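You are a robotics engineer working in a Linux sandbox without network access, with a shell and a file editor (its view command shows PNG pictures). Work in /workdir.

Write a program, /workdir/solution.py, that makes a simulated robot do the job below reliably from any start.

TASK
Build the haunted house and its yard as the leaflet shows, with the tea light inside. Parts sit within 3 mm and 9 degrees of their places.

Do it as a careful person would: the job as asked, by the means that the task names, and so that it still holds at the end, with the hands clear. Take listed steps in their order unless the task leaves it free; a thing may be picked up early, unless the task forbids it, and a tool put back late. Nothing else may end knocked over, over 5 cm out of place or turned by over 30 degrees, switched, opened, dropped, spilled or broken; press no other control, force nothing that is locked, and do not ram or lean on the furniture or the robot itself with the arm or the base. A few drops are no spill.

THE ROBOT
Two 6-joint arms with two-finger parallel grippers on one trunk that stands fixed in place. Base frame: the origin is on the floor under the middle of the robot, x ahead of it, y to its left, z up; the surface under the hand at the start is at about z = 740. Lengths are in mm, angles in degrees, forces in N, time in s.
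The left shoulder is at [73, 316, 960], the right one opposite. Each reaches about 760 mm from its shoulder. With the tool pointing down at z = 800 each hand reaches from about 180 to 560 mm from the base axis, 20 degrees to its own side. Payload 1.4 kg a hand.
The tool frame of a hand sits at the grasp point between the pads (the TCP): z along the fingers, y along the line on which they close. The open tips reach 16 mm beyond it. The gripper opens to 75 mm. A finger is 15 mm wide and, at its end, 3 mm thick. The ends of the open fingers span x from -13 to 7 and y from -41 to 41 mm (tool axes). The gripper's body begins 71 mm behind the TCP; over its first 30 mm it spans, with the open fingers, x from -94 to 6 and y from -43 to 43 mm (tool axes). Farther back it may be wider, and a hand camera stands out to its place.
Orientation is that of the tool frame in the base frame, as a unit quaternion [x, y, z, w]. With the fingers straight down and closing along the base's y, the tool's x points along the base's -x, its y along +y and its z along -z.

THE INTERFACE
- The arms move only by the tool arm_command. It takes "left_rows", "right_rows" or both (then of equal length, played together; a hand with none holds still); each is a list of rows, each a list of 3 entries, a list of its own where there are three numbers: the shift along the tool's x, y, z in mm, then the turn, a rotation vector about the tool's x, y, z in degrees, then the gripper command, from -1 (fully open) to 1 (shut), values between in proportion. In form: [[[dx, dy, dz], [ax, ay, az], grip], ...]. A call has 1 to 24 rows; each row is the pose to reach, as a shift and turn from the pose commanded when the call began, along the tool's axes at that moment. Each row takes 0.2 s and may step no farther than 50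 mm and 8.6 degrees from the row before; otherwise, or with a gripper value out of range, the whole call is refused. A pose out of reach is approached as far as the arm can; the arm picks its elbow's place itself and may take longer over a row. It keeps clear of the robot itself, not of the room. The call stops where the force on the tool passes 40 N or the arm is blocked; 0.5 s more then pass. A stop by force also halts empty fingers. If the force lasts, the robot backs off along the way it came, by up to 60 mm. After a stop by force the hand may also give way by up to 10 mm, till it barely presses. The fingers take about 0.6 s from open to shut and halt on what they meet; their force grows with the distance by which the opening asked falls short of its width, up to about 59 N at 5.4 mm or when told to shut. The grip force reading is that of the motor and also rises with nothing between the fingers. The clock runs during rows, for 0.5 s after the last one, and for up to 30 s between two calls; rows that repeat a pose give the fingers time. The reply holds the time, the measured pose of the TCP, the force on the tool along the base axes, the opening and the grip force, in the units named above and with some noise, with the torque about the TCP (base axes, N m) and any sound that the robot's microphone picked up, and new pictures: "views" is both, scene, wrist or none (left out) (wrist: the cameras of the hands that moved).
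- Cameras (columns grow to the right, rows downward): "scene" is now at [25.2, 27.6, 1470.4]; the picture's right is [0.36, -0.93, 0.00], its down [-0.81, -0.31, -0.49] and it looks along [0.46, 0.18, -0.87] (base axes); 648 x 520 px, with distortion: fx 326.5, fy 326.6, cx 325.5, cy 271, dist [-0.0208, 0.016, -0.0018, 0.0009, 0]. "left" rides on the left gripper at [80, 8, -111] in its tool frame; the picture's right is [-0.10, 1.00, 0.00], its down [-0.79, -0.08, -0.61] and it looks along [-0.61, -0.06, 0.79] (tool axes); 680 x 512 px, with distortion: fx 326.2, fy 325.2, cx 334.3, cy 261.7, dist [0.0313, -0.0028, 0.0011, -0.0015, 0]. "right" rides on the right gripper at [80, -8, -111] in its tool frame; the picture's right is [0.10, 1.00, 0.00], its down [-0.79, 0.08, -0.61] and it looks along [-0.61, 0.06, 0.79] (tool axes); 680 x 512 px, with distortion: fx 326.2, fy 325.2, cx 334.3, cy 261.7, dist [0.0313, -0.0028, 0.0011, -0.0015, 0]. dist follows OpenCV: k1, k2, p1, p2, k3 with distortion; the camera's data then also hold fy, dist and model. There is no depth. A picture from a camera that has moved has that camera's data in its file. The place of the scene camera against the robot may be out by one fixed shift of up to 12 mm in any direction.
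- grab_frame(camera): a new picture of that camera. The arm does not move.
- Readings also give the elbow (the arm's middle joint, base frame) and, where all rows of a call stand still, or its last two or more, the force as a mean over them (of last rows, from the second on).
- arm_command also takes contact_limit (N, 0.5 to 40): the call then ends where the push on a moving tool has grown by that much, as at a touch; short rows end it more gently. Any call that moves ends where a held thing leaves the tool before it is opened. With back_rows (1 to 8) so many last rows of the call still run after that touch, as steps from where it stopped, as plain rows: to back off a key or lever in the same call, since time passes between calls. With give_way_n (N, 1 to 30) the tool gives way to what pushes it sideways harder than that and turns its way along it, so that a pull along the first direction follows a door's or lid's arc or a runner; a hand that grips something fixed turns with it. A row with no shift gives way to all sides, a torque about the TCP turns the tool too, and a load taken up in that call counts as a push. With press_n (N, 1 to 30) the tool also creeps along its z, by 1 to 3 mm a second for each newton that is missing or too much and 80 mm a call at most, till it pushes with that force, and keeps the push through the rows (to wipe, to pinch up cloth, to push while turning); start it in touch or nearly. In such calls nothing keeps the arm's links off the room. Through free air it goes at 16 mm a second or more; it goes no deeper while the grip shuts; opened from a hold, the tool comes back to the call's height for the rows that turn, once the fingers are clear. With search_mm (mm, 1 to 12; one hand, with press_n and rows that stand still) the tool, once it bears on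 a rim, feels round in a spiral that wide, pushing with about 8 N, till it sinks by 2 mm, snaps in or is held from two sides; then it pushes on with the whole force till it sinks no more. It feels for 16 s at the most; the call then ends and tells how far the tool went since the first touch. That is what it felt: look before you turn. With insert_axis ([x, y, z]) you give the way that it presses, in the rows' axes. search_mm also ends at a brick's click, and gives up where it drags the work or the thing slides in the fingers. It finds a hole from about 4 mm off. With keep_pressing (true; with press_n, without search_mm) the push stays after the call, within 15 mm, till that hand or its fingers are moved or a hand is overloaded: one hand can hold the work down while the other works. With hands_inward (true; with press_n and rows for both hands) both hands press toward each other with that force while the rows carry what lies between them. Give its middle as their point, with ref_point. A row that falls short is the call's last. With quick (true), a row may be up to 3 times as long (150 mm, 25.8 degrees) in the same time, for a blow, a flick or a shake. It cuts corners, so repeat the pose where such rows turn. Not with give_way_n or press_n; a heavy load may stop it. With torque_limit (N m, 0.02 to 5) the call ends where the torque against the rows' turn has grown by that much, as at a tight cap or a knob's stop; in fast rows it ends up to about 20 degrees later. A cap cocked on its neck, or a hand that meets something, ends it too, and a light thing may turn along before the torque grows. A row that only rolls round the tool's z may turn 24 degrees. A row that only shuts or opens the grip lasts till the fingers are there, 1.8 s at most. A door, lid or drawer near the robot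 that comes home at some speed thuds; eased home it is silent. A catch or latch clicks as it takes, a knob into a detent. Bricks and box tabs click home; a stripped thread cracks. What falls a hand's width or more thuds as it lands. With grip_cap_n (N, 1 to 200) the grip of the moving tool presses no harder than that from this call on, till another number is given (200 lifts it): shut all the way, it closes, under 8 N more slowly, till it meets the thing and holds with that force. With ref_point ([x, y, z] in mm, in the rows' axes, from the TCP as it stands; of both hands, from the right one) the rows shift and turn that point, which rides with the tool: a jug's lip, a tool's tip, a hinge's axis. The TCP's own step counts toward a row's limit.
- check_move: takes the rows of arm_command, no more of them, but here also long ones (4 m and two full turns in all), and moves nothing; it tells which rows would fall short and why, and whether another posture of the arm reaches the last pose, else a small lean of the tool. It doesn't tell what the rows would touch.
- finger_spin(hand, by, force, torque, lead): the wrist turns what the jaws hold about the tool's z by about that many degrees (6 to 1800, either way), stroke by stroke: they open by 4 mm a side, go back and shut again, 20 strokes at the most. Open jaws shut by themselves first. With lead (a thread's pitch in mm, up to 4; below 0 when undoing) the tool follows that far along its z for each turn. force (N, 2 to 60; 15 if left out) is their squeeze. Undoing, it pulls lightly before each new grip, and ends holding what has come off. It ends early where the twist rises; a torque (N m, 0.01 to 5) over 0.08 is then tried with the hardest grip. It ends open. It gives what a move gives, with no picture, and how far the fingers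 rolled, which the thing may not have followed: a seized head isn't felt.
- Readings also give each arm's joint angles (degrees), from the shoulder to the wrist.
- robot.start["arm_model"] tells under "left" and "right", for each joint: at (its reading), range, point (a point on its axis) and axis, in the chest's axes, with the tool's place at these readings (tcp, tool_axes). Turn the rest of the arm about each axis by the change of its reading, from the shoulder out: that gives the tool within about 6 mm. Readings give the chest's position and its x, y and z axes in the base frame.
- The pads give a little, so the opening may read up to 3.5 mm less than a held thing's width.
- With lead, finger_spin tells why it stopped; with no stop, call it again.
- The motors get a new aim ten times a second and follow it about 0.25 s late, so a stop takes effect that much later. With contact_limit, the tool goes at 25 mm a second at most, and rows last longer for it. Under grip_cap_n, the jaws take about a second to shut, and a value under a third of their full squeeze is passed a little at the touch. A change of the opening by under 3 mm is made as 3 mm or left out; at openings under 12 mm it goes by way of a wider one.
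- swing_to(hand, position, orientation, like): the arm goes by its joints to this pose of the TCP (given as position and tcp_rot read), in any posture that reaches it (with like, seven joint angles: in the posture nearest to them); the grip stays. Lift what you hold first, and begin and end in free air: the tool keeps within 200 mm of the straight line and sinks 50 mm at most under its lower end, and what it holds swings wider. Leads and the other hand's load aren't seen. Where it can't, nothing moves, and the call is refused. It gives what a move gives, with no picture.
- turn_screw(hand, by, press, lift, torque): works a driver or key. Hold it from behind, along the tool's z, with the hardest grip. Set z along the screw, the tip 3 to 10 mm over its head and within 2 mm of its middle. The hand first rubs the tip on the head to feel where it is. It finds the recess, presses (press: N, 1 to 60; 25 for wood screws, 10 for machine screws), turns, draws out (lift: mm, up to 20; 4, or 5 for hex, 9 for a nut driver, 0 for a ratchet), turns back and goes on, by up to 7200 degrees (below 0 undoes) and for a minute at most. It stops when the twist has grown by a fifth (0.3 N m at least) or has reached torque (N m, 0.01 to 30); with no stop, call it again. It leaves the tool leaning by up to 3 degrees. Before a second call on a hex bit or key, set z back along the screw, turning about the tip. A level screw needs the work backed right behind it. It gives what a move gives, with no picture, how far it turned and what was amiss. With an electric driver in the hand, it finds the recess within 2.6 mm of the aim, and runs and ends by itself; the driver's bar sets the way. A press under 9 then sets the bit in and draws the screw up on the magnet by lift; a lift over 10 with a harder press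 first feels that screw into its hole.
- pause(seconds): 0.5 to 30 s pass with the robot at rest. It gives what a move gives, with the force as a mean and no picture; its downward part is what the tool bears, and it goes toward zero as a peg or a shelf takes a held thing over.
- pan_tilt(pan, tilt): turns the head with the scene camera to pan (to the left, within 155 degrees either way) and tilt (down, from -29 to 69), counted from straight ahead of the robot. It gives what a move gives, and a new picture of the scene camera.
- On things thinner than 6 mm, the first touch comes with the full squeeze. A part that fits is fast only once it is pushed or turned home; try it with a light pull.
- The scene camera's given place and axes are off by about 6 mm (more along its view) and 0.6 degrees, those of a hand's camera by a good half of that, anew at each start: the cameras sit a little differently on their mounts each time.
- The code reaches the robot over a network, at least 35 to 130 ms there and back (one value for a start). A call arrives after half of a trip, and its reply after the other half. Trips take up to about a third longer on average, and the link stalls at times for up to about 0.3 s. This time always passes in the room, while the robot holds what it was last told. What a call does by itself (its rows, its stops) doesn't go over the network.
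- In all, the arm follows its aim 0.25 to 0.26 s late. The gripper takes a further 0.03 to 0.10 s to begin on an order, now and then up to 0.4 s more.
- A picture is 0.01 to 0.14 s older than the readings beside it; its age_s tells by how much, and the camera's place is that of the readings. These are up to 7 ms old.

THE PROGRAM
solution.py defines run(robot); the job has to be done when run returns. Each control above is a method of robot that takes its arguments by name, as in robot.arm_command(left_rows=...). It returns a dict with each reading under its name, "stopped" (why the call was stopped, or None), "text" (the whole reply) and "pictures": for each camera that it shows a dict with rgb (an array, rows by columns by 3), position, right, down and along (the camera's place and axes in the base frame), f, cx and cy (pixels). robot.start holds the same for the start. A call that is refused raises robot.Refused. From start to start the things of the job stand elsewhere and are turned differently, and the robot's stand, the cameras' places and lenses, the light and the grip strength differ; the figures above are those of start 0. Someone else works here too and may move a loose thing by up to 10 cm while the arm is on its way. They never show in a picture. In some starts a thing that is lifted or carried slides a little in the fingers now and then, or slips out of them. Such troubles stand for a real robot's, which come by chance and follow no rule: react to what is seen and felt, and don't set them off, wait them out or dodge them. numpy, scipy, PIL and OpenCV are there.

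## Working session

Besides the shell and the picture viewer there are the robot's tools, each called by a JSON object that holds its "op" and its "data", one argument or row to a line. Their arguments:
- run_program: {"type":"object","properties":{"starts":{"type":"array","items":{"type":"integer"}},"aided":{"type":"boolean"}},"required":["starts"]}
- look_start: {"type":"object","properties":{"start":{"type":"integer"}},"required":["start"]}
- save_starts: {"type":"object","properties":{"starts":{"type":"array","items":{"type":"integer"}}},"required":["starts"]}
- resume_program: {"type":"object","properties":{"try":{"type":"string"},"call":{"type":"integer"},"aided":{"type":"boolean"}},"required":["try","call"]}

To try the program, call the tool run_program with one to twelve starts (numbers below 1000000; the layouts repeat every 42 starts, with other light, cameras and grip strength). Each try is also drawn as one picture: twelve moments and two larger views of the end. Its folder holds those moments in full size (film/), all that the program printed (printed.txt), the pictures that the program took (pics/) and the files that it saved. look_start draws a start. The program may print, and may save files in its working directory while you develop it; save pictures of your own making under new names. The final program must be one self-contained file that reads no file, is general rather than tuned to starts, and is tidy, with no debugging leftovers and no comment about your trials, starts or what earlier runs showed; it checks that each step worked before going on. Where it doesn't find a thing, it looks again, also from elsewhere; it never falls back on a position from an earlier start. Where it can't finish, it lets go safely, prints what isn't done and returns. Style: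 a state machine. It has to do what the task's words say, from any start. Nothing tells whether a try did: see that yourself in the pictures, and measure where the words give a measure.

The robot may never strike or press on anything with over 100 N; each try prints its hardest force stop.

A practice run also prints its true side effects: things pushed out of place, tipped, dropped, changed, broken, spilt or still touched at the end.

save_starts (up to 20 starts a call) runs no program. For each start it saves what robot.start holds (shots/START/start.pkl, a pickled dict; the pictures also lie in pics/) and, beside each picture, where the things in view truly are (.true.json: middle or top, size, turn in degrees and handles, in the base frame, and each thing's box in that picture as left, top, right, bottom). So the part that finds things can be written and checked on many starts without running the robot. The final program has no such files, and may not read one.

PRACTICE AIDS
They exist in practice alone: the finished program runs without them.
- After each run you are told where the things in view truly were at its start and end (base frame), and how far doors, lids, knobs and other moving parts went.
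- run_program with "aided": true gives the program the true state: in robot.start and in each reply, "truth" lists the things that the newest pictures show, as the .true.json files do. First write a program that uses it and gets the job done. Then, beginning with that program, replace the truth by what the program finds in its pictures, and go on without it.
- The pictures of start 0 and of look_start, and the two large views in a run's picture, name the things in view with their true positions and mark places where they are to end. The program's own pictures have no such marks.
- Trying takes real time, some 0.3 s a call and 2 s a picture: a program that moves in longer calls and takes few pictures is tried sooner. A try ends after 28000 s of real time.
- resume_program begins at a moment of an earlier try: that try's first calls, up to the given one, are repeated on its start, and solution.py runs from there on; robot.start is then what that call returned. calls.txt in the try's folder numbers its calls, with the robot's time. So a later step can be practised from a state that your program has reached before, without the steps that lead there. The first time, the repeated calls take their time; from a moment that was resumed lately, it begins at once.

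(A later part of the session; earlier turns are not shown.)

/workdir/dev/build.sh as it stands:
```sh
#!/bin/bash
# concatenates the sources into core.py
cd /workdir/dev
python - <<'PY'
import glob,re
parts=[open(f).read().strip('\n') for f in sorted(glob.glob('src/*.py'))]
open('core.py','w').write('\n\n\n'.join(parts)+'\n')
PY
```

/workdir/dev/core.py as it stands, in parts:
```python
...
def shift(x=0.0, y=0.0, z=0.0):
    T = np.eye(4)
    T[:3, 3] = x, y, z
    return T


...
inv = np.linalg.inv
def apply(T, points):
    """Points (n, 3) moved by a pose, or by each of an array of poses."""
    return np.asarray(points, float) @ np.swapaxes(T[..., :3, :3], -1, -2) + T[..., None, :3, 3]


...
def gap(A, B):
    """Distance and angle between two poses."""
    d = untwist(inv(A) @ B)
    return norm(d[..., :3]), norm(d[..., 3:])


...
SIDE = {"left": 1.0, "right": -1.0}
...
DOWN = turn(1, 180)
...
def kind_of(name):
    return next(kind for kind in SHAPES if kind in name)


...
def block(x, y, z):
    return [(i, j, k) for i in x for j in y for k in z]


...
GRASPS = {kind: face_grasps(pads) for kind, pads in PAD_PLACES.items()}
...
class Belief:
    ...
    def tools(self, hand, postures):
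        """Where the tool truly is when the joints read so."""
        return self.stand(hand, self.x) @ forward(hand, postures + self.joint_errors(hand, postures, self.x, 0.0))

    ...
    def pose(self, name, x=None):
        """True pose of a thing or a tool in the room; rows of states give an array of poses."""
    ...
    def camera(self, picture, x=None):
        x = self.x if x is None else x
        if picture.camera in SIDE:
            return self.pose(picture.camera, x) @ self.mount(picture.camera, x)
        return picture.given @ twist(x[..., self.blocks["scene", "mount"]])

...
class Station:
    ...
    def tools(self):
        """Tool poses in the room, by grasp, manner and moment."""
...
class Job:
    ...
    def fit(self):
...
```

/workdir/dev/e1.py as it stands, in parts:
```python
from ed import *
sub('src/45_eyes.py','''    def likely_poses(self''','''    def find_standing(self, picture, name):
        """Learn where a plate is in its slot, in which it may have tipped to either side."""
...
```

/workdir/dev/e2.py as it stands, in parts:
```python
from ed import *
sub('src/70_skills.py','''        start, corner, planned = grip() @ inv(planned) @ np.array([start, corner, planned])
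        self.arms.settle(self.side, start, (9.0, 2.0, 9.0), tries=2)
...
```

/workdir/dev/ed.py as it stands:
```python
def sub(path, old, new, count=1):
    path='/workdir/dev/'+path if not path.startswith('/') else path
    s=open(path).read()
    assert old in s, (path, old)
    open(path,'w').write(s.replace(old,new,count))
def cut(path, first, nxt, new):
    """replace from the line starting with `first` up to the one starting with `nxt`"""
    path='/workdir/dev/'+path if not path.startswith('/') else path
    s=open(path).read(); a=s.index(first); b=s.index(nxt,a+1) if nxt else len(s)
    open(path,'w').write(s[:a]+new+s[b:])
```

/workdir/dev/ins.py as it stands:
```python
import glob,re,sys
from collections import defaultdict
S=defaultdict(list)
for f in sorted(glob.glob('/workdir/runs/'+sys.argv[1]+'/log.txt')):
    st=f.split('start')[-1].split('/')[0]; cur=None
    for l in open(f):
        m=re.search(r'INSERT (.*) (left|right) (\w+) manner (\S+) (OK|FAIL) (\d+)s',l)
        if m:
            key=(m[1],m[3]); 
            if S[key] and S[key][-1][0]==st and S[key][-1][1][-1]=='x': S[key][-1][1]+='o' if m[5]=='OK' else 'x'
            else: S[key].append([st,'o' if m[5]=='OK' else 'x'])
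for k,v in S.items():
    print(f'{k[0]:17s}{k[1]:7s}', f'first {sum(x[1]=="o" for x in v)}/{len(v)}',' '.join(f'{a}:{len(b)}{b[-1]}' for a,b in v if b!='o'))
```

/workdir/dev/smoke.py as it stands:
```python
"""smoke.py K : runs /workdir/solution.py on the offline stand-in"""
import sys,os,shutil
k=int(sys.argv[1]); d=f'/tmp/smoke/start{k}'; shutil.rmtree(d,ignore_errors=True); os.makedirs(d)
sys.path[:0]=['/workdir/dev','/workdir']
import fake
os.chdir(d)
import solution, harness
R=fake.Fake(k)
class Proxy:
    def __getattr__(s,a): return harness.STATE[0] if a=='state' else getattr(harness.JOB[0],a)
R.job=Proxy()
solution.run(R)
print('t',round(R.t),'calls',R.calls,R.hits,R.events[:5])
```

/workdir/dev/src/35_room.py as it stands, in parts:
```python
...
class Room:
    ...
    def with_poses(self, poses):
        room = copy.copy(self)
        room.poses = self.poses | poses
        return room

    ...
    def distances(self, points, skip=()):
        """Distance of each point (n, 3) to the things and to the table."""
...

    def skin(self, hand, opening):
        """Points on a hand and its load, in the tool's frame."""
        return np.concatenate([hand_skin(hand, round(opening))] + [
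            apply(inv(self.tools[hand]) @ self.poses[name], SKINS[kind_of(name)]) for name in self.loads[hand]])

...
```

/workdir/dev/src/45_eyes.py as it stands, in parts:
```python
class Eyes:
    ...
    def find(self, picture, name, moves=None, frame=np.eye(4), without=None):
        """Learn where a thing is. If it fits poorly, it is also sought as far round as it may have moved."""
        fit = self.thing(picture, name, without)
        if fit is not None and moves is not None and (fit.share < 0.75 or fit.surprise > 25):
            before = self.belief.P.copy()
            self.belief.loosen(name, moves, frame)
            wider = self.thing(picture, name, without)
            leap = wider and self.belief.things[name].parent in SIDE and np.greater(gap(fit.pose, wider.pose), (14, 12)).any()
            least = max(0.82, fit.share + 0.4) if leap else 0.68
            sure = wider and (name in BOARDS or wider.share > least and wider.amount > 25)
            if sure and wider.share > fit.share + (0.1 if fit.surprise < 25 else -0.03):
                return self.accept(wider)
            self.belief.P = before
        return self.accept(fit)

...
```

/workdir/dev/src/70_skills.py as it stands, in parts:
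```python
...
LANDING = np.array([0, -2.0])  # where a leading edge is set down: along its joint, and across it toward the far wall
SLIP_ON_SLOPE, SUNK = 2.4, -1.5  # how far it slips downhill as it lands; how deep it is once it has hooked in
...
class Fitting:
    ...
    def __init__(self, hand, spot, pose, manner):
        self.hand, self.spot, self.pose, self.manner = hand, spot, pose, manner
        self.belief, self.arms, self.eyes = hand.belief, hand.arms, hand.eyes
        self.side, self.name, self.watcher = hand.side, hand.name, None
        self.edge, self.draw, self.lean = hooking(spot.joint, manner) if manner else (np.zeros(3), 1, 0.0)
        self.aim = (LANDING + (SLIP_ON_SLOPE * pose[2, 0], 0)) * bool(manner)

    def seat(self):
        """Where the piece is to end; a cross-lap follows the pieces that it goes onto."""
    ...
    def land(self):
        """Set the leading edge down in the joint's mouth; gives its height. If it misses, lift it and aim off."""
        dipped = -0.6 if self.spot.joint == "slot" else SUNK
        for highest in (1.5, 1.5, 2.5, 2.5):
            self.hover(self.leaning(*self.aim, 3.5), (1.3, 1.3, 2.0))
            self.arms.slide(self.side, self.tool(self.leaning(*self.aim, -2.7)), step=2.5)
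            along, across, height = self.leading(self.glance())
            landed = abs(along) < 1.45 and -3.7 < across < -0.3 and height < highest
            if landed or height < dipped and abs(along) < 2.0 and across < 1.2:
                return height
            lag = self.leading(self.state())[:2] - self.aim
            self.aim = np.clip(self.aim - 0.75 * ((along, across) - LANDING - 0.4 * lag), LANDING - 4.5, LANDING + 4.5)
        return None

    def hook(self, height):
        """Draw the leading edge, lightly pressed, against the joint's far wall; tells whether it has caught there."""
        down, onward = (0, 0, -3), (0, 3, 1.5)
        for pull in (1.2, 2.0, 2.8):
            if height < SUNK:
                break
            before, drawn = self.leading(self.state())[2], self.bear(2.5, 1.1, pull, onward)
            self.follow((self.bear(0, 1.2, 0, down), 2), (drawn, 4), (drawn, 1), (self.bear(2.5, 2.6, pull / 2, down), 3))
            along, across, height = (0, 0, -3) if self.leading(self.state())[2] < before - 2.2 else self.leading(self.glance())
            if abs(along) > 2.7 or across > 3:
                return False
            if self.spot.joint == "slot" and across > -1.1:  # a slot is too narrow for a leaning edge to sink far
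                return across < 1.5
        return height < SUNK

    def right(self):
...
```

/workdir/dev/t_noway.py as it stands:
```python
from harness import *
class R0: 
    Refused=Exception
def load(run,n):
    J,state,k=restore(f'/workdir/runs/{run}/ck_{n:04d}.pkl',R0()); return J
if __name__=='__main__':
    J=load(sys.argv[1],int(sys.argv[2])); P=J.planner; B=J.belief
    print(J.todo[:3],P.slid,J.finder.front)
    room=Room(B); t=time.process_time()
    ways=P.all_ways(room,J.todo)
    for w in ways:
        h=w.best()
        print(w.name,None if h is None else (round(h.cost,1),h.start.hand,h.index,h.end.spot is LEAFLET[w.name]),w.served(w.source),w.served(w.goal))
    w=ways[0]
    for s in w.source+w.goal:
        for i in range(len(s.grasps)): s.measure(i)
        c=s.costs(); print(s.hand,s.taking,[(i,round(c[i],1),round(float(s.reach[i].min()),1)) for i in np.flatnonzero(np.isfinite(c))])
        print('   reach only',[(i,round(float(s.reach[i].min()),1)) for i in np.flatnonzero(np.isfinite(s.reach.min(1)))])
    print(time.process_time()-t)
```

```bash
cd /workdir/dev; cat > /tmp/e3.py <<'E'
from ed import sub
sub('src/70_skills.py','''        dipped = -0.6 if self.spot.joint == "slot" else SUNK
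''','')
sub('src/70_skills.py','if landed or height < dipped and','if landed or height < self.dipped and')
sub('src/70_skills.py','''                return across < 1.5
        return height < SUNK
''','''                return across < 1.5
        return height < self.dipped
''')
sub('src/70_skills.py','''        self.aim = (LANDING + (SLIP_ON_SLOPE * pose[2, 0], 0)) * bool(manner)
''','''        self.aim = (LANDING + (SLIP_ON_SLOPE * pose[2, 0], 0)) * bool(manner)
        self.dipped = -0.6 if spot.joint == "slot" else SUNK
''')
sub('src/35_room.py','''    def skin(self, hand, opening):
''','''    def pinches(self, hand, name, pose):
        """Whether both pads of a hand would touch a thing at this pose."""
        room, others = self.with_poses({name: pose}), [other for other in self.poses if other != name]
        return all(room.distances(apply(self.tools[hand], block((-5, 0, 5), (side * self.openings[hand] / 2,), (0, 6, 12))),
                                  others).min() < 2.5 for side in (-1, 1))

    def skin(self, hand, opening):
''')
sub('src/45_eyes.py','''            leap = wider and self.belief.things[name].parent in SIDE and np.greater(gap(fit.pose, wider.pose), (14, 12)).any()
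            least = max(0.82, fit.share + 0.4) if leap else 0.68
''','''            holder, least = self.belief.things[name].parent, 0.68
            if wider and holder in SIDE and not Room(self.belief).pinches(holder, name, self.belief.camera(picture) @ wider.pose):
                least = 1.0
            elif wider and holder in SIDE and np.greater(gap(fit.pose, wider.pose), (14, 12)).any():
                least = max(0.82, fit.share + 0.4)
''')
E
PYTHONPATH=. python3 /tmp/e3.py && ./build.sh; cat > t_pinch.py <<'E'
from t_noway import *
J=load('049_start677',50); B=J.belief; rng=np.random.default_rng(0)
for name in ['tea light','left wall','window gable','door gable','ridge','left roof board','bat','forked tree','tall tree','left gravestone','pumpkin','ghost','left fence']:
    out=[]
    for slip in (0,3,5,7,10):
        ok=n=0
        for g in GRASPS[kind_of(name)][::3]:
            room=Room(B); room.openings['left']=g.width-1.3; T=room.tools['left']=shift(400,0,1100)@DOWN
            for a in rng.uniform(0,6.28,3):
                ok+=room.pinches('left',name,T@shift(slip*math.cos(a),0,slip*math.sin(a))@inv(g.pose)); n+=1
        out.append(f'{slip}:{ok/n:.2f}')
    print(name,*out)
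g=GRASPS['tea light'][49]; room=Room(B); room.openings['left']=36; T=room.tools['left']=shift(400,0,1100)@DOWN
print([room.pinches('left','tea light',T@inv(g.pose)@shift(*d)) for d in ((0,0,0),(0,0,-5),(3,-5.5,-9.3),(3.8,-4.8,-14.7))])
E
python3 t_pinch.py
```

```text
tea light 0:1.00 3:1.00 5:1.00 7:1.00 10:0.88
left wall 0:1.00 3:1.00 5:1.00 7:1.00 10:1.00
window gable 0:1.00 3:1.00 5:1.00 7:1.00 10:1.00
door gable 0:1.00 3:1.00 5:1.00 7:1.00 10:1.00
ridge 0:1.00 3:1.00 5:1.00 7:1.00 10:0.97
left roof board 0:1.00 3:1.00 5:1.00 7:1.00 10:1.00
bat 0:1.00 3:1.00 5:1.00 7:1.00 10:1.00
forked tree 0:1.00 3:1.00 5:1.00 7:1.00 10:1.00
tall tree 0:1.00 3:1.00 5:1.00 7:1.00 10:1.00
left gravestone 0:1.00 3:1.00 5:1.00 7:1.00 10:1.00
pumpkin 0:1.00 3:1.00 5:1.00 7:1.00 10:1.00
ghost 0:1.00 3:1.00 5:1.00 7:1.00 10:1.00
left fence 0:1.00 3:1.00 5:1.00 7:1.00 10:1.00
[True, True, False, False]
```

```bash
cd /workdir/dev; timeout 550 python3 smoke.py 29 2>&1 | tail -2 | cut -c1-120; cat /workdir/solution.py
```

```text
792 The haunted house and its yard are built.
t 792 calls 507 {'ARRANGE tea light l fine base': -5.7, 'FIT tea light r fine base': -1.5, 'RELEASE tea light r fine bas
import sys; sys.path.insert(0,'/workdir/dev')
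from harness import *
def run(robot):
    drive(robot, None, 1650)
```

{"op": "run_program", "data": {
  "starts": [719,743,751,752,730,717,748,735,738,733,750,742]
}}

```text
start 719: the program ran to its end; ended at 1196 s after 719 calls; force stops 0; side effects: none; picture: runs/050_start719/film.png
truly, at the start (base frame, mm): yard base middle [450.0, 129.0, 746.0], turned -177.0 degrees; side wall middle [439.0, 464.0, 783.0], turned -88.0 degrees; side wall middle [443.0, 328.0, 783.0], turned -88.0 degrees; window gable middle [603.0, 333.0, 805.0], turned -88.0 degrees; door gable middle [599.0, 469.0, 805.0], turned -88.0 degrees; chimney ridge middle [374.0, 449.0, 775.0], turned -88.0 degrees; bat cutout middle [378.0, 314.0, 765.0], turned -88.0 degrees; forked tree middle [514.0, 459.0, 800.0], turned -88.0 degrees; tall tree middle [518.0, 339.0, 805.0], turned -88.0 degrees; gravestone cutout middle [526.0, -62.0, 768.0], turned -99.0 degrees; gravestone cutout middle [505.0, -195.0, 768.0], turned -99.0 degrees; ghost cutout middle [515.0, -131.0, 777.0], turned -99.0 degrees; yard pumpkin middle [494.0, -263.0, 770.0], turned -99.0 degrees; picket fence middle [588.0, -117.0, 767.0], turned -99.0 degrees; picket fence middle [569.0, -236.0, 767.0], turned -99.0 degrees; roof board middle [422.0, -76.0, 763.0], turned -99.0 degrees
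truly, at the end (base frame, mm): yard base middle [386.0, 107.0, 746.0], turned -178.0 degrees; side wall middle [464.0, 68.0, 783.0], turned -88.0 degrees; side wall middle [380.0, 65.0, 783.0], turned -88.0 degrees; window gable middle [424.0, 24.0, 806.0], turned -178.0 degrees; door gable middle [421.0, 108.0, 806.0], turned -178.0 degrees; chimney ridge middle [422.0, 76.0, 875.0], turned -88.0 degrees; bat cutout middle [420.0, 128.0, 880.0], turned -178.0 degrees; forked tree middle [313.0, 50.0, 800.0], turned -178.0 degrees; tall tree middle [313.0, 50.0, 813.0], turned -88.0 degrees; gravestone cutout middle [337.0, 124.0, 768.0], turned -178.0 degrees; gravestone cutout middle [293.0, 122.0, 768.0], turned -178.0 degrees; ghost cutout middle [469.0, 162.0, 777.0], turned -178.0 degrees; yard pumpkin middle [362.0, 165.0, 770.0], turned -178.0 degrees; picket fence middle [453.0, 206.0, 768.0], turned -178.0 degrees; picket fence middle [313.0, 201.0, 768.0], turned -178.0 degrees; roof board middle [463.0, 67.0, 848.0], turned 2.0 degrees
1196 The haunted house and its yard are built.

start 743: the program ran to its end; ended at 1278 s after 841 calls; force stops 0; side effects: none; picture: runs/050_start743/film.png
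truly, at the start (base frame, mm): yard base middle [491.0, 109.0, 746.0], turned -95.0 degrees; side wall middle [375.0, 459.0, 783.0], turned -91.0 degrees; side wall middle [372.0, 323.0, 783.0], turned -91.0 degrees; window gable middle [532.0, 320.0, 805.0], turned -91.0 degrees; door gable middle [535.0, 456.0, 805.0], turned -91.0 degrees; chimney ridge middle [310.0, 447.0, 775.0], turned -91.0 degrees; bat cutout middle [307.0, 313.0, 765.0], turned -91.0 degrees; forked tree middle [450.0, 449.0, 800.0], turned -91.0 degrees; tall tree middle [447.0, 329.0, 805.0], turned -91.0 degrees; gravestone cutout middle [456.0, -74.0, 768.0], turned -91.0 degrees; gravestone cutout middle [455.0, -209.0, 768.0], turned -91.0 degrees; ghost cutout middle [455.0, -144.0, 777.0], turned -91.0 degrees; yard pumpkin middle [454.0, -277.0, 770.0], turned -91.0 degrees; picket fence middle [526.0, -120.0, 767.0], turned -91.0 degrees; picket fence middle [525.0, -240.0, 767.0], turned -91.0 degrees; roof board middle [300.0, -100.0, 763.0], turned 99.0 degrees
truly, at the end (base frame, mm): yard base middle [491.0, 110.0, 746.0], turned -95.0 degrees; side wall middle [539.0, 183.0, 783.0], turned 175.0 degrees; side wall middle [532.0, 100.0, 783.0], turned -5.0 degrees; window gable middle [578.0, 138.0, 806.0], turned -95.0 degrees; door gable middle [494.0, 145.0, 806.0], turned -95.0 degrees; chimney ridge middle [526.0, 142.0, 875.0], turned -5.0 degrees; bat cutout middle [474.0, 147.0, 880.0], turned -95.0 degrees; forked tree middle [539.0, 32.0, 800.0], turned -95.0 degrees; tall tree middle [539.0, 32.0, 813.0], turned -5.0 degrees; gravestone cutout middle [469.0, 64.0, 768.0], turned -95.0 degrees; gravestone cutout middle [465.0, 20.0, 768.0], turned -95.0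 degrees; ghost cutout middle [446.0, 199.0, 777.0], turned -95.0 degrees; yard pumpkin middle [431.0, 93.0, 770.0], turned -95.0 degrees; picket fence middle [401.0, 188.0, 768.0], turned -95.0 degrees; picket fence middle [389.0, 48.0, 768.0], turned -95.0 degrees; roof board middle [532.0, 101.0, 848.0], turned -95.0 degrees
496 fit: the ridge does not go in
1278 The haunted house and its yard are built.

start 751: the program ran to its end; ended at 1155 s after 748 calls; force stops 0; side effects: none; picture: runs/050_start751/film.png
truly, at the start (base frame, mm): yard base middle [491.0, 167.0, 746.0], turned -87.0 degrees; side wall middle [388.0, 502.0, 783.0], turned -89.0 degrees; side wall middle [390.0, 366.0, 783.0], turned -89.0 degrees; window gable middle [550.0, 369.0, 805.0], turned -89.0 degrees; door gable middle [548.0, 505.0, 805.0], turned -89.0 degrees; chimney ridge middle [323.0, 488.0, 775.0], turned -89.0 degrees; bat cutout middle [325.0, 353.0, 765.0], turned -89.0 degrees; forked tree middle [463.0, 495.0, 800.0], turned -89.0 degrees; tall tree middle [465.0, 376.0, 805.0], turned -89.0 degrees; gravestone cutout middle [462.0, -17.0, 768.0], turned -93.0 degrees; gravestone cutout middle [455.0, -152.0, 768.0], turned -93.0 degrees; ghost cutout middle [459.0, -87.0, 777.0], turned -93.0 degrees; yard pumpkin middle [452.0, -220.0, 770.0], turned -93.0 degrees; picket fence middle [530.0, -66.0, 767.0], turned -93.0 degrees; picket fence middle [524.0, -185.0, 767.0], turned -93.0 degrees; roof board middle [330.0, -20.0, 763.0], turned 79.0 degrees
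truly, at the end (base frame, mm): yard base middle [434.0, 168.0, 746.0], turned -95.0 degrees; side wall middle [482.0, 242.0, 783.0], turned -5.0 degrees; side wall middle [475.0, 158.0, 783.0], turned -5.0 degrees; window gable middle [520.0, 196.0, 806.0], turned -95.0 degrees; door gable middle [437.0, 203.0, 806.0], turned -95.0 degrees; chimney ridge middle [469.0, 200.0, 875.0], turned -5.0 degrees; bat cutout middle [417.0, 205.0, 880.0], turned -95.0 degrees; forked tree middle [482.0, 90.0, 800.0], turned -95.0 degrees; tall tree middle [482.0, 90.0, 813.0], turned -5.0 degrees; gravestone cutout middle [412.0, 122.0, 768.0], turned -95.0 degrees; gravestone cutout middle [408.0, 78.0, 768.0], turned -95.0 degrees; ghost cutout middle [289.0, 58.0, 749.0], turned -15.0 degrees; yard pumpkin middle [374.0, 152.0, 770.0], turned -95.0 degrees; picket fence middle [344.0, 246.0, 768.0], turned -95.0 degrees; picket fence middle [332.0, 107.0, 768.0], turned -95.0 degrees; roof board middle [474.0, 159.0, 848.0], turned -95.0 degrees
959 fit: the ghost does not go in
1023 fit: the right arm stopped: stopped in row 6 (right hand): the held thing left the tool; the commanded pose is now the measured one
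1042 not found: ghost
1154 Not done: ghost

start 752: the program ran to its end; ended at 931 s after 602 calls; force stops 0; side effects: none; picture: runs/050_start752/film.png
truly, at the start (base frame, mm): yard base middle [508.0, -2.0, 746.0], turned -89.0 degrees; side wall middle [370.0, 368.0, 783.0], turned -89.0 degrees; side wall middle [373.0, 232.0, 783.0], turned -89.0 degrees; window gable middle [533.0, 236.0, 805.0], turned -89.0 degrees; door gable middle [530.0, 372.0, 805.0], turned -89.0 degrees; chimney ridge middle [305.0, 352.0, 775.0], turned -89.0 degrees; bat cutout middle [309.0, 218.0, 765.0], turned -89.0 degrees; forked tree middle [445.0, 361.0, 800.0], turned -89.0 degrees; tall tree middle [448.0, 242.0, 805.0], turned -89.0 degrees; gravestone cutout middle [465.0, -160.0, 768.0], turned -90.0 degrees; gravestone cutout middle [465.0, -295.0, 768.0], turned -90.0 degrees; ghost cutout middle [465.0, -230.0, 777.0], turned -90.0 degrees; yard pumpkin middle [465.0, -363.0, 770.0], turned -90.0 degrees; picket fence middle [535.0, -205.0, 767.0], turned -90.0 degrees; picket fence middle [535.0, -325.0, 767.0], turned -90.0 degrees; roof board middle [365.0, -190.0, 763.0], turned -90.0 degrees
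truly, at the end (base frame, mm): yard base middle [390.0, 22.0, 746.0], turned -106.0 degrees; side wall middle [452.0, 84.0, 783.0], turned -16.0 degrees; side wall middle [428.0, 4.0, 783.0], turned -16.0 degrees; window gable middle [480.0, 33.0, 806.0], turned -106.0 degrees; door gable middle [400.0, 56.0, 806.0], turned -106.0 degrees; chimney ridge middle [431.0, 47.0, 875.0], turned -16.0 degrees; bat cutout middle [380.0, 61.0, 880.0], turned -109.0 degrees; forked tree middle [422.0, -65.0, 800.0], turned -106.0 degrees; tall tree middle [422.0, -65.0, 813.0], turned -15.0 degrees; gravestone cutout middle [359.0, -19.0, 768.0], turned -106.0 degrees; gravestone cutout middle [347.0, -61.0, 768.0], turned -106.0 degrees; ghost cutout middle [363.0, 118.0, 777.0], turned -106.0 degrees; yard pumpkin middle [328.0, 17.0, 770.0], turned -106.0 degrees; picket fence middle [317.0, 116.0, 768.0], turned -106.0 degrees; picket fence middle [278.0, -18.0, 768.0], turned -106.0 degrees; roof board middle [428.0, 5.0, 848.0], turned -106.0 degrees
931 The haunted house and its yard are built.

start 730: the program ran to its end; ended at 957 s after 662 calls; force stops 0; side effects: none; picture: runs/050_start730/film.png
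truly, at the start (base frame, mm): yard base middle [496.0, 60.0, 746.0], turned -85.0 degrees; side wall middle [388.0, 416.0, 783.0], turned -92.0 degrees; side wall middle [383.0, 280.0, 783.0], turned -92.0 degrees; window gable middle [543.0, 274.0, 805.0], turned -92.0 degrees; door gable middle [548.0, 410.0, 805.0], turned -92.0 degrees; chimney ridge middle [323.0, 405.0, 775.0], turned -92.0 degrees; bat cutout middle [318.0, 271.0, 765.0], turned -92.0 degrees; forked tree middle [463.0, 405.0, 800.0], turned -92.0 degrees; tall tree middle [458.0, 285.0, 805.0], turned -92.0 degrees; gravestone cutout middle [466.0, -113.0, 768.0], turned -90.0 degrees; gravestone cutout middle [467.0, -248.0, 768.0], turned -90.0 degrees; ghost cutout middle [467.0, -183.0, 777.0], turned -90.0 degrees; yard pumpkin middle [468.0, -316.0, 770.0], turned -90.0 degrees; picket fence middle [537.0, -158.0, 767.0], turned -90.0 degrees; picket fence middle [537.0, -278.0, 767.0], turned -90.0 degrees; roof board middle [334.0, -94.0, 763.0], turned -114.0 degrees
truly, at the end (base frame, mm): yard base middle [495.0, 60.0, 746.0], turned -85.0 degrees; side wall middle [529.0, 140.0, 783.0], turned 5.0 degrees; side wall middle [537.0, 57.0, 783.0], turned 5.0 degrees; window gable middle [575.0, 102.0, 806.0], turned -85.0 degrees; door gable middle [491.0, 95.0, 806.0], turned -85.0 degrees; chimney ridge middle [524.0, 98.0, 875.0], turned 5.0 degrees; bat cutout middle [471.0, 93.0, 880.0], turned -85.0 degrees; forked tree middle [557.0, -9.0, 800.0], turned -85.0 degrees; tall tree middle [557.0, -9.0, 813.0], turned 6.0 degrees; gravestone cutout middle [481.0, 10.0, 768.0], turned -85.0 degrees; gravestone cutout middle [485.0, -34.0, 768.0], turned -85.0 degrees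; ghost cutout middle [435.0, 139.0, 777.0], turned -85.0 degrees; yard pumpkin middle [439.0, 32.0, 770.0], turned -85.0 degrees; picket fence middle [392.0, 120.0, 768.0], turned -85.0 degrees; picket fence middle [406.0, -19.0, 768.0], turned -85.0 degrees; roof board middle [536.0, 58.0, 848.0], turned -85.0 degrees
234 pick: the base is not where it was
957 The haunted house and its yard are built.

start 717: the program ran to its end; ended at 1102 s after 722 calls; force stops 0; side effects: none; picture: runs/050_start717/film.png
truly, at the start (base frame, mm): yard base middle [503.0, 67.0, 746.0], turned -86.0 degrees; side wall middle [435.0, 413.0, 783.0], turned -88.0 degrees; side wall middle [439.0, 278.0, 783.0], turned -88.0 degrees; window gable middle [599.0, 282.0, 805.0], turned -88.0 degrees; door gable middle [595.0, 418.0, 805.0], turned -88.0 degrees; chimney ridge middle [371.0, 398.0, 775.0], turned -88.0 degrees; bat cutout middle [374.0, 264.0, 765.0], turned -88.0 degrees; forked tree middle [510.0, 408.0, 800.0], turned -88.0 degrees; tall tree middle [514.0, 288.0, 805.0], turned -88.0 degrees; gravestone cutout middle [515.0, -104.0, 768.0], turned -86.0 degrees; gravestone cutout middle [523.0, -238.0, 768.0], turned -86.0 degrees; ghost cutout middle [519.0, -174.0, 777.0], turned -86.0 degrees; yard pumpkin middle [528.0, -306.0, 770.0], turned -86.0 degrees; picket fence middle [587.0, -144.0, 767.0], turned -86.0 degrees; picket fence middle [595.0, -264.0, 767.0], turned -86.0 degrees; roof board middle [417.0, -140.0, 763.0], turned -86.0 degrees
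truly, at the end (base frame, mm): yard base middle [503.0, 68.0, 746.0], turned -85.0 degrees; side wall middle [539.0, 148.0, 783.0], turned 4.0 degrees; side wall middle [546.0, 64.0, 783.0], turned 4.0 degrees; window gable middle [584.0, 109.0, 806.0], turned -85.0 degrees; door gable middle [500.0, 103.0, 806.0], turned -85.0 degrees; chimney ridge middle [533.0, 105.0, 875.0], turned 5.0 degrees; bat cutout middle [480.0, 101.0, 880.0], turned -87.0 degrees; forked tree middle [564.0, -2.0, 800.0], turned -85.0 degrees; tall tree middle [564.0, -2.0, 813.0], turned 5.0 degrees; gravestone cutout middle [489.0, 19.0, 768.0], turned -85.0 degrees; gravestone cutout middle [492.0, -25.0, 768.0], turned -85.0 degrees; ghost cutout middle [445.0, 149.0, 777.0], turned -86.0 degrees; yard pumpkin middle [447.0, 41.0, 770.0], turned -86.0 degrees; picket fence middle [402.0, 130.0, 768.0], turned -86.0 degrees; picket fence middle [413.0, -9.0, 768.0], turned -86.0 degrees; roof board middle [546.0, 66.0, 848.0], turned -85.0 degrees
350 pick: the base is not where it was
367 pick: the base is not where it was
1102 The haunted house and its yard are built.

start 748: the program ran to its end; ended at 1005 s after 680 calls; force stops 0; side effects: none; picture: runs/050_start748/film.png
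truly, at the start (base frame, mm): yard base middle [471.0, 51.0, 746.0], turned -92.0 degrees; side wall middle [382.0, 400.0, 783.0], turned -86.0 degrees; side wall middle [391.0, 264.0, 783.0], turned -86.0 degrees; window gable middle [551.0, 275.0, 805.0], turned -86.0 degrees; door gable middle [542.0, 411.0, 805.0], turned -86.0 degrees; chimney ridge middle [318.0, 382.0, 775.0], turned -86.0 degrees; bat cutout middle [327.0, 248.0, 765.0], turned -86.0 degrees; forked tree middle [458.0, 397.0, 800.0], turned -86.0 degrees; tall tree middle [466.0, 277.0, 805.0], turned -86.0 degrees; gravestone cutout middle [442.0, -108.0, 768.0], turned -90.0 degrees; gravestone cutout middle [442.0, -243.0, 768.0], turned -90.0 degrees; ghost cutout middle [442.0, -178.0, 777.0], turned -90.0 degrees; yard pumpkin middle [442.0, -311.0, 770.0], turned -90.0 degrees; picket fence middle [512.0, -153.0, 767.0], turned -90.0 degrees; picket fence middle [512.0, -273.0, 767.0], turned -90.0 degrees; roof board middle [342.0, -138.0, 763.0], turned -90.0 degrees
truly, at the end (base frame, mm): yard base middle [468.0, 50.0, 746.0], turned -92.0 degrees; side wall middle [512.0, 125.0, 783.0], turned -2.0 degrees; side wall middle [509.0, 41.0, 783.0], turned -2.0 degrees; window gable middle [553.0, 81.0, 806.0], turned -92.0 degrees; door gable middle [469.0, 85.0, 806.0], turned -92.0 degrees; chimney ridge middle [502.0, 83.0, 875.0], turned -2.0 degrees; bat cutout middle [449.0, 86.0, 880.0], turned -92.0 degrees; forked tree middle [520.0, -26.0, 800.0], turned -92.0 degrees; tall tree middle [520.0, -26.0, 813.0], turned -2.0 degrees; gravestone cutout middle [448.0, 2.0, 768.0], turned -92.0 degrees; gravestone cutout middle [446.0, -42.0, 768.0], turned -92.0 degrees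; ghost cutout middle [419.0, 136.0, 777.0], turned -92.0 degrees; yard pumpkin middle [409.0, 29.0, 770.0], turned -92.0 degrees; picket fence middle [374.0, 123.0, 768.0], turned -92.0 degrees; picket fence middle [369.0, -17.0, 768.0], turned -92.0 degrees; roof board middle [509.0, 43.0, 848.0], turned -92.0 degrees
225 pick: the base is not where it was
1005 The haunted house and its yard are built.

start 735: the program ran to its end; ended at 857 s after 599 calls; force stops 0; side effects: none; picture: runs/050_start735/film.png
truly, at the start (base frame, mm): yard base middle [455.0, 168.0, 746.0], turned -89.0 degrees; side wall middle [339.0, 518.0, 783.0], turned -92.0 degrees; side wall middle [333.0, 382.0, 783.0], turned -92.0 degrees; window gable middle [493.0, 376.0, 805.0], turned -92.0 degrees; door gable middle [499.0, 512.0, 805.0], turned -92.0 degrees; chimney ridge middle [273.0, 508.0, 775.0], turned -92.0 degrees; bat cutout middle [268.0, 373.0, 765.0], turned -92.0 degrees; forked tree middle [413.0, 507.0, 800.0], turned -92.0 degrees; tall tree middle [409.0, 387.0, 805.0], turned -92.0 degrees; gravestone cutout middle [415.0, -10.0, 768.0], turned -90.0 degrees; gravestone cutout middle [415.0, -145.0, 768.0], turned -90.0 degrees; ghost cutout middle [415.0, -80.0, 777.0], turned -90.0 degrees; yard pumpkin middle [415.0, -213.0, 770.0], turned -90.0 degrees; picket fence middle [485.0, -55.0, 767.0], turned -90.0 degrees; picket fence middle [485.0, -175.0, 767.0], turned -90.0 degrees; roof board middle [309.0, -25.0, 763.0], turned 170.0 degrees
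truly, at the end (base frame, mm): yard base middle [452.0, 170.0, 746.0], turned -88.0 degrees; side wall middle [491.0, 249.0, 783.0], turned -178.0 degrees; side wall middle [494.0, 165.0, 783.0], turned 2.0 degrees; window gable middle [535.0, 208.0, 806.0], turned -88.0 degrees; door gable middle [451.0, 205.0, 806.0], turned -88.0 degrees; chimney ridge middle [483.0, 206.0, 875.0], turned 3.0 degrees; bat cutout middle [431.0, 204.0, 880.0], turned -90.0 degrees; forked tree middle [510.0, 98.0, 800.0], turned 92.0 degrees; tall tree middle [510.0, 98.0, 813.0], turned 2.0 degrees; gravestone cutout middle [436.0, 122.0, 768.0], turned -88.0 degrees; gravestone cutout middle [437.0, 77.0, 768.0], turned -88.0 degrees; ghost cutout middle [397.0, 253.0, 777.0], turned -88.0 degrees; yard pumpkin middle [395.0, 146.0, 770.0], turned -88.0 degrees; picket fence middle [353.0, 236.0, 768.0], turned -88.0 degrees; picket fence middle [359.0, 96.0, 768.0], turned -88.0 degrees; roof board middle [491.0, 247.0, 848.0], turned 92.0 degrees
857 The haunted house and its yard are built.

start 738: the program ran to its end; ended at 1051 s after 694 calls; force stops 0; side effects: none; picture: runs/050_start738/film.png
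truly, at the start (base frame, mm): yard base middle [443.0, 115.0, 746.0], turned 178.0 degrees; side wall middle [381.0, 453.0, 783.0], turned -88.0 degrees; side wall middle [386.0, 317.0, 783.0], turned -88.0 degrees; window gable middle [546.0, 323.0, 805.0], turned -88.0 degrees; door gable middle [541.0, 459.0, 805.0], turned -88.0 degrees; chimney ridge middle [316.0, 437.0, 775.0], turned -88.0 degrees; bat cutout middle [321.0, 302.0, 765.0], turned -88.0 degrees; forked tree middle [456.0, 448.0, 800.0], turned -88.0 degrees; tall tree middle [461.0, 328.0, 805.0], turned -88.0 degrees; gravestone cutout middle [470.0, -67.0, 768.0], turned -88.0 degrees; gravestone cutout middle [476.0, -202.0, 768.0], turned -88.0 degrees; ghost cutout middle [473.0, -137.0, 777.0], turned -88.0 degrees; yard pumpkin middle [479.0, -270.0, 770.0], turned -88.0 degrees; picket fence middle [542.0, -109.0, 767.0], turned -88.0 degrees; picket fence middle [547.0, -229.0, 767.0], turned -88.0 degrees; roof board middle [362.0, -68.0, 763.0], turned -110.0 degrees
truly, at the end (base frame, mm): yard base middle [417.0, 111.0, 746.0], turned -174.0 degrees; side wall middle [497.0, 76.0, 783.0], turned -84.0 degrees; side wall middle [414.0, 68.0, 783.0], turned -84.0 degrees; window gable middle [460.0, 30.0, 806.0], turned -174.0 degrees; door gable middle [452.0, 114.0, 806.0], turned -174.0 degrees; chimney ridge middle [455.0, 81.0, 875.0], turned -84.0 degrees; bat cutout middle [449.0, 134.0, 880.0], turned -174.0 degrees; forked tree middle [348.0, 49.0, 800.0], turned -174.0 degrees; tall tree middle [348.0, 49.0, 813.0], turned -84.0 degrees; gravestone cutout middle [367.0, 124.0, 768.0], turned -175.0 degrees; gravestone cutout middle [323.0, 120.0, 768.0], turned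 -174.0 degrees; ghost cutout middle [496.0, 171.0, 777.0], turned -174.0 degrees; yard pumpkin middle [389.0, 166.0, 770.0], turned -175.0 degrees; picket fence middle [477.0, 213.0, 768.0], turned 6.0 degrees; picket fence middle [338.0, 199.0, 768.0], turned -174.0 degrees; roof board middle [415.0, 68.0, 848.0], turned -174.0 degrees
1051 The haunted house and its yard are built.

start 733: the program ran to its end; ended at 1670 s after 1468 calls; force stops 0; side effects: none; picture: runs/050_start733/film.png
truly, at the start (base frame, mm): yard base middle [457.0, 163.0, 746.0], turned -94.0 degrees; side wall middle [377.0, 503.0, 783.0], turned -88.0 degrees; side wall middle [382.0, 367.0, 783.0], turned -88.0 degrees; window gable middle [542.0, 372.0, 805.0], turned -88.0 degrees; door gable middle [537.0, 508.0, 805.0], turned -88.0 degrees; chimney ridge middle [313.0, 487.0, 775.0], turned -88.0 degrees; bat cutout middle [317.0, 353.0, 765.0], turned -88.0 degrees; forked tree middle [453.0, 497.0, 800.0], turned -88.0 degrees; tall tree middle [457.0, 377.0, 805.0], turned -88.0 degrees; gravestone cutout middle [465.0, -9.0, 768.0], turned -89.0 degrees; gravestone cutout middle [467.0, -144.0, 768.0], turned -89.0 degrees; ghost cutout middle [466.0, -79.0, 777.0], turned -89.0 degrees; yard pumpkin middle [469.0, -212.0, 770.0], turned -89.0 degrees; picket fence middle [536.0, -53.0, 767.0], turned -89.0 degrees; picket fence middle [538.0, -173.0, 767.0], turned -89.0 degrees; roof board middle [294.0, -28.0, 763.0], turned -1.0 degrees
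truly, at the end (base frame, mm): yard base middle [455.0, 164.0, 746.0], turned -94.0 degrees; side wall middle [502.0, 238.0, 783.0], turned -4.0 degrees; side wall middle [496.0, 154.0, 783.0], turned -4.0 degrees; window gable middle [541.0, 193.0, 806.0], turned -94.0 degrees; door gable middle [457.0, 199.0, 806.0], turned -94.0 degrees; chimney ridge middle [489.0, 197.0, 875.0], turned -3.0 degrees; bat cutout middle [437.0, 200.0, 880.0], turned -89.0 degrees; forked tree middle [505.0, 86.0, 800.0], turned -94.0 degrees; tall tree middle [453.0, 378.0, 805.0], turned -88.0 degrees; gravestone cutout middle [465.0, -9.0, 768.0], turned -89.0 degrees; gravestone cutout middle [467.0, -144.0, 768.0], turned -89.0 degrees; ghost cutout middle [466.0, -79.0, 777.0], turned -89.0 degrees; yard pumpkin middle [469.0, -212.0, 770.0], turned -89.0 degrees; picket fence middle [536.0, -53.0, 767.0], turned -89.0 degrees; picket fence middle [538.0, -173.0, 767.0], turned -89.0 degrees; roof board middle [497.0, 156.0, 848.0], turned -94.0 degrees
207 fit: a pose is out of the left arm's reach
240 fit: a pose is out of the left arm's reach
816 fit: the ridge does not go in
1066 fit: the ridge does not go in
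1670 Not done: tall tree, left gravestone, right gravestone, pumpkin, ghost, left fence, right fence

start 750: the program ran to its end; ended at 997 s after 619 calls; force stops 0; side effects: none; picture: runs/050_start750/film.png
truly, at the start (base frame, mm): yard base middle [500.0, 108.0, 746.0], turned -89.0 degrees; side wall middle [385.0, 454.0, 783.0], turned -93.0 degrees; side wall middle [379.0, 318.0, 783.0], turned -93.0 degrees; window gable middle [539.0, 311.0, 805.0], turned -93.0 degrees; door gable middle [545.0, 447.0, 805.0], turned -93.0 degrees; chimney ridge middle [320.0, 443.0, 775.0], turned -93.0 degrees; bat cutout middle [314.0, 309.0, 765.0], turned -93.0 degrees; forked tree middle [460.0, 443.0, 800.0], turned -93.0 degrees; tall tree middle [454.0, 323.0, 805.0], turned -93.0 degrees; gravestone cutout middle [472.0, -55.0, 768.0], turned -92.0 degrees; gravestone cutout middle [467.0, -190.0, 768.0], turned -92.0 degrees; ghost cutout middle [469.0, -125.0, 777.0], turned -92.0 degrees; yard pumpkin middle [464.0, -258.0, 770.0], turned -92.0 degrees; picket fence middle [540.0, -102.0, 767.0], turned -92.0 degrees; picket fence middle [536.0, -222.0, 767.0], turned -92.0 degrees; roof board middle [318.0, -35.0, 763.0], turned 157.0 degrees
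truly, at the end (base frame, mm): yard base middle [380.0, 110.0, 746.0], turned -98.0 degrees; side wall middle [432.0, 181.0, 783.0], turned -8.0 degrees; side wall middle [421.0, 98.0, 783.0], turned -8.0 degrees; window gable middle [468.0, 134.0, 806.0], turned -98.0 degrees; door gable middle [385.0, 145.0, 806.0], turned -98.0 degrees; chimney ridge middle [417.0, 141.0, 875.0], turned -8.0 degrees; bat cutout middle [365.0, 148.0, 880.0], turned -96.0 degrees; forked tree middle [425.0, 30.0, 800.0], turned -97.0 degrees; tall tree middle [425.0, 30.0, 813.0], turned -7.0 degrees; gravestone cutout middle [356.0, 65.0, 768.0], turned -98.0 degrees; gravestone cutout middle [350.0, 22.0, 768.0], turned -98.0 degrees; ghost cutout middle [340.0, 202.0, 777.0], turned -98.0 degrees; yard pumpkin middle [320.0, 96.0, 770.0], turned -98.0 degrees; picket fence middle [294.0, 192.0, 768.0], turned -98.0 degrees; picket fence middle [276.0, 54.0, 768.0], turned -98.0 degrees; roof board middle [421.0, 100.0, 848.0], turned -98.0 degrees
997 The haunted house and its yard are built.

start 742: the program ran to its end; ended at 1059 s after 686 calls; force stops 0; side effects: none; picture: runs/050_start742/film.png
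truly, at the start (base frame, mm): yard base middle [551.0, 16.0, 746.0], turned -96.0 degrees; side wall middle [433.0, 367.0, 783.0], turned -91.0 degrees; side wall middle [432.0, 231.0, 783.0], turned -91.0 degrees; window gable middle [591.0, 230.0, 805.0], turned -91.0 degrees; door gable middle [593.0, 366.0, 805.0], turned -91.0 degrees; chimney ridge middle [368.0, 354.0, 775.0], turned -91.0 degrees; bat cutout middle [366.0, 220.0, 765.0], turned -91.0 degrees; forked tree middle [508.0, 358.0, 800.0], turned -91.0 degrees; tall tree middle [507.0, 238.0, 805.0], turned -91.0 degrees; gravestone cutout middle [514.0, -164.0, 768.0], turned -90.0 degrees; gravestone cutout middle [514.0, -299.0, 768.0], turned -90.0 degrees; ghost cutout middle [514.0, -234.0, 777.0], turned -90.0 degrees; yard pumpkin middle [515.0, -367.0, 770.0], turned -90.0 degrees; picket fence middle [584.0, -209.0, 767.0], turned -90.0 degrees; picket fence middle [584.0, -329.0, 767.0], turned -90.0 degrees; roof board middle [357.0, -172.0, 763.0], turned -80.0 degrees
truly, at the end (base frame, mm): yard base middle [430.0, 38.0, 746.0], turned -95.0 degrees; side wall middle [478.0, 111.0, 783.0], turned -5.0 degrees; side wall middle [471.0, 27.0, 783.0], turned -5.0 degrees; window gable middle [517.0, 66.0, 806.0], turned -95.0 degrees; door gable middle [433.0, 73.0, 806.0], turned -95.0 degrees; chimney ridge middle [465.0, 70.0, 875.0], turned -5.0 degrees; bat cutout middle [413.0, 75.0, 880.0], turned -92.0 degrees; forked tree middle [478.0, -41.0, 800.0], turned -95.0 degrees; tall tree middle [478.0, -41.0, 813.0], turned -5.0 degrees; gravestone cutout middle [408.0, -9.0, 768.0], turned -95.0 degrees; gravestone cutout middle [404.0, -53.0, 768.0], turned -95.0 degrees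; ghost cutout middle [385.0, 127.0, 777.0], turned -95.0 degrees; yard pumpkin middle [370.0, 21.0, 770.0], turned -95.0 degrees; picket fence middle [340.0, 115.0, 768.0], turned -95.0 degrees; picket fence middle [328.0, -24.0, 768.0], turned -95.0 degrees; roof board middle [471.0, 29.0, 848.0], turned -95.0 degrees
1059 The haunted house and its yard are built.
```

```bash
cd /workdir/dev; python3 ins.py '050_*' | tail -26; grep -E "hop|INSERT|PRINT|drawn" /workdir/runs/050_start733/log.txt | cut -c1-120 | head -60
```

```text
tea light        flat    first 2/2 
tea light        recess  first 12/12 
left wall        slot    first 12/13 733:4o
right wall       slot    first 11/12 733:2o
window gable     slot    first 5/5 
window gable     lap     first 12/12 
door gable       lap     first 12/12 
ridge            lap     first 11/12 733:9o
left roof board  flat    first 6/6 
left roof board  pegs    first 11/12 733:2o
right roof board pegs    first 11/12 748:2o
bat              lap     first 12/12 
forked tree      slot    first 16/19 717:2o 738:2o 743:2o
tall tree        lap     first 11/11 
left gravestone  slot    first 12/12 
right gravestone slot    first 12/12 
pumpkin          slot    first 18/21 735:2o 735:2o 743:2o
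ghost            slot    first 13/14 751:4x
left fence       slot    first 11/12 738:2o
right fence      slot    first 11/11 
ridge            slot    first 1/3 733:2o 743:4o
right roof board flat    first 2/2 
  47.8 #26   hop tea light left grasp 49 cost 4.3 to place
  73.4 #38     drawn tea light True
  91.8 #52   INSERT tea light left recess manner 1 OK 10s
  96.5 #57   hop left wall left grasp 14 cost 3.4 to place
 111.3 #66     drawn left wall True
 145.4 #99   INSERT left wall left slot manner -1 FAIL 25s
 147.5 #100     drawn left wall True
 172.8 #131   INSERT left wall left slot manner -1 FAIL 24s
 174.8 #132     drawn left wall True
 204.4 #164   INSERT left wall left slot manner -1 FAIL 24s
 206.6 #165     drawn left wall True
 206.6 #165 PRINT fit: a pose is out of the left arm's reach
 240.2 #187 PRINT fit: a pose is out of the left arm's reach
 249.2 #190     drawn left wall True
 275.8 #208   INSERT left wall left slot manner 1 OK 12s
 280.9 #213   hop left wall left grasp 12 cost 0.0 to place
 294.8 #222     drawn left wall True
 317.4 #239   INSERT left wall left slot manner 1 OK 13s
 322.5 #244   hop right wall left grasp 12 cost 0.0 to place
 336.0 #253     drawn right wall True
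 358.7 #268   INSERT right wall left slot manner 1 FAIL 9s
 360.6 #269     drawn right wall True
 373.4 #284   INSERT right wall left slot manner 1 OK 12s
 378.6 #289   hop window gable left grasp 44 cost 9.4 to stop base [70.0 -96.0]
 389.6 #296     drawn window gable True
 424.9 #326   INSERT window gable left slot manner -1 OK 23s
 430.3 #331   hop window gable right grasp 29 cost 4.4 to place
 447.1 #340     drawn window gable True
 466.8 #356   INSERT window gable right lap manner 0 OK 12s
 472.9 #361   hop door gable left grasp 46 cost 1.8 to place
 488.3 #372     drawn door gable True
 522.2 #394   INSERT door gable left lap manner 0 OK 18s
 527.8 #399   hop ridge left grasp 13 cost 9.7 to stop left rack [-54.3 -120.0]
 538.0 #405     drawn ridge True
 558.0 #420   INSERT ridge left slot manner 1 OK 10s
 563.3 #425   hop ridge left grasp 17 cost 1.8 to place
 584.3 #439     drawn ridge True
 658.1 #520   INSERT ridge left lap manner 0 FAIL 63s
 670.0 #525     drawn ridge True
 733.6 #604   INSERT ridge left lap manner 0 FAIL 63s
 745.2 #609     drawn ridge True
 811.4 #686   INSERT ridge left lap manner 0 FAIL 63s
 815.2 #688     drawn ridge True
 816.2 #689 PRINT fit: the ridge does not go in
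 895.3 #767   INSERT ridge left lap manner 0 FAIL 61s
 907.3 #772     drawn ridge True
 973.3 #851   INSERT ridge left lap manner 0 FAIL 65s
 985.1 #856     drawn ridge True
1053.7 #936   INSERT ridge left lap manner 0 FAIL 62s
1065.4 #941     drawn ridge True
1066.4 #942 PRINT fit: the ridge does not go in
1114.6 #980   INSERT ridge left slot manner 1 FAIL 29s
1117.7 #982     drawn ridge True
1132.4 #998   INSERT ridge left slot manner 1 OK 13s
1137.7 #1003   hop ridge left grasp 47 cost 2.0 to place
1157.1 #1016     drawn ridge True
1228.6 #1084   INSERT ridge left lap manner 0 FAIL 61s
1232.3 #1086     drawn ridge True
1298.6 #1165   INSERT ridge left lap manner 0 FAIL 65s
1302.2 #1167     drawn ridge True
```

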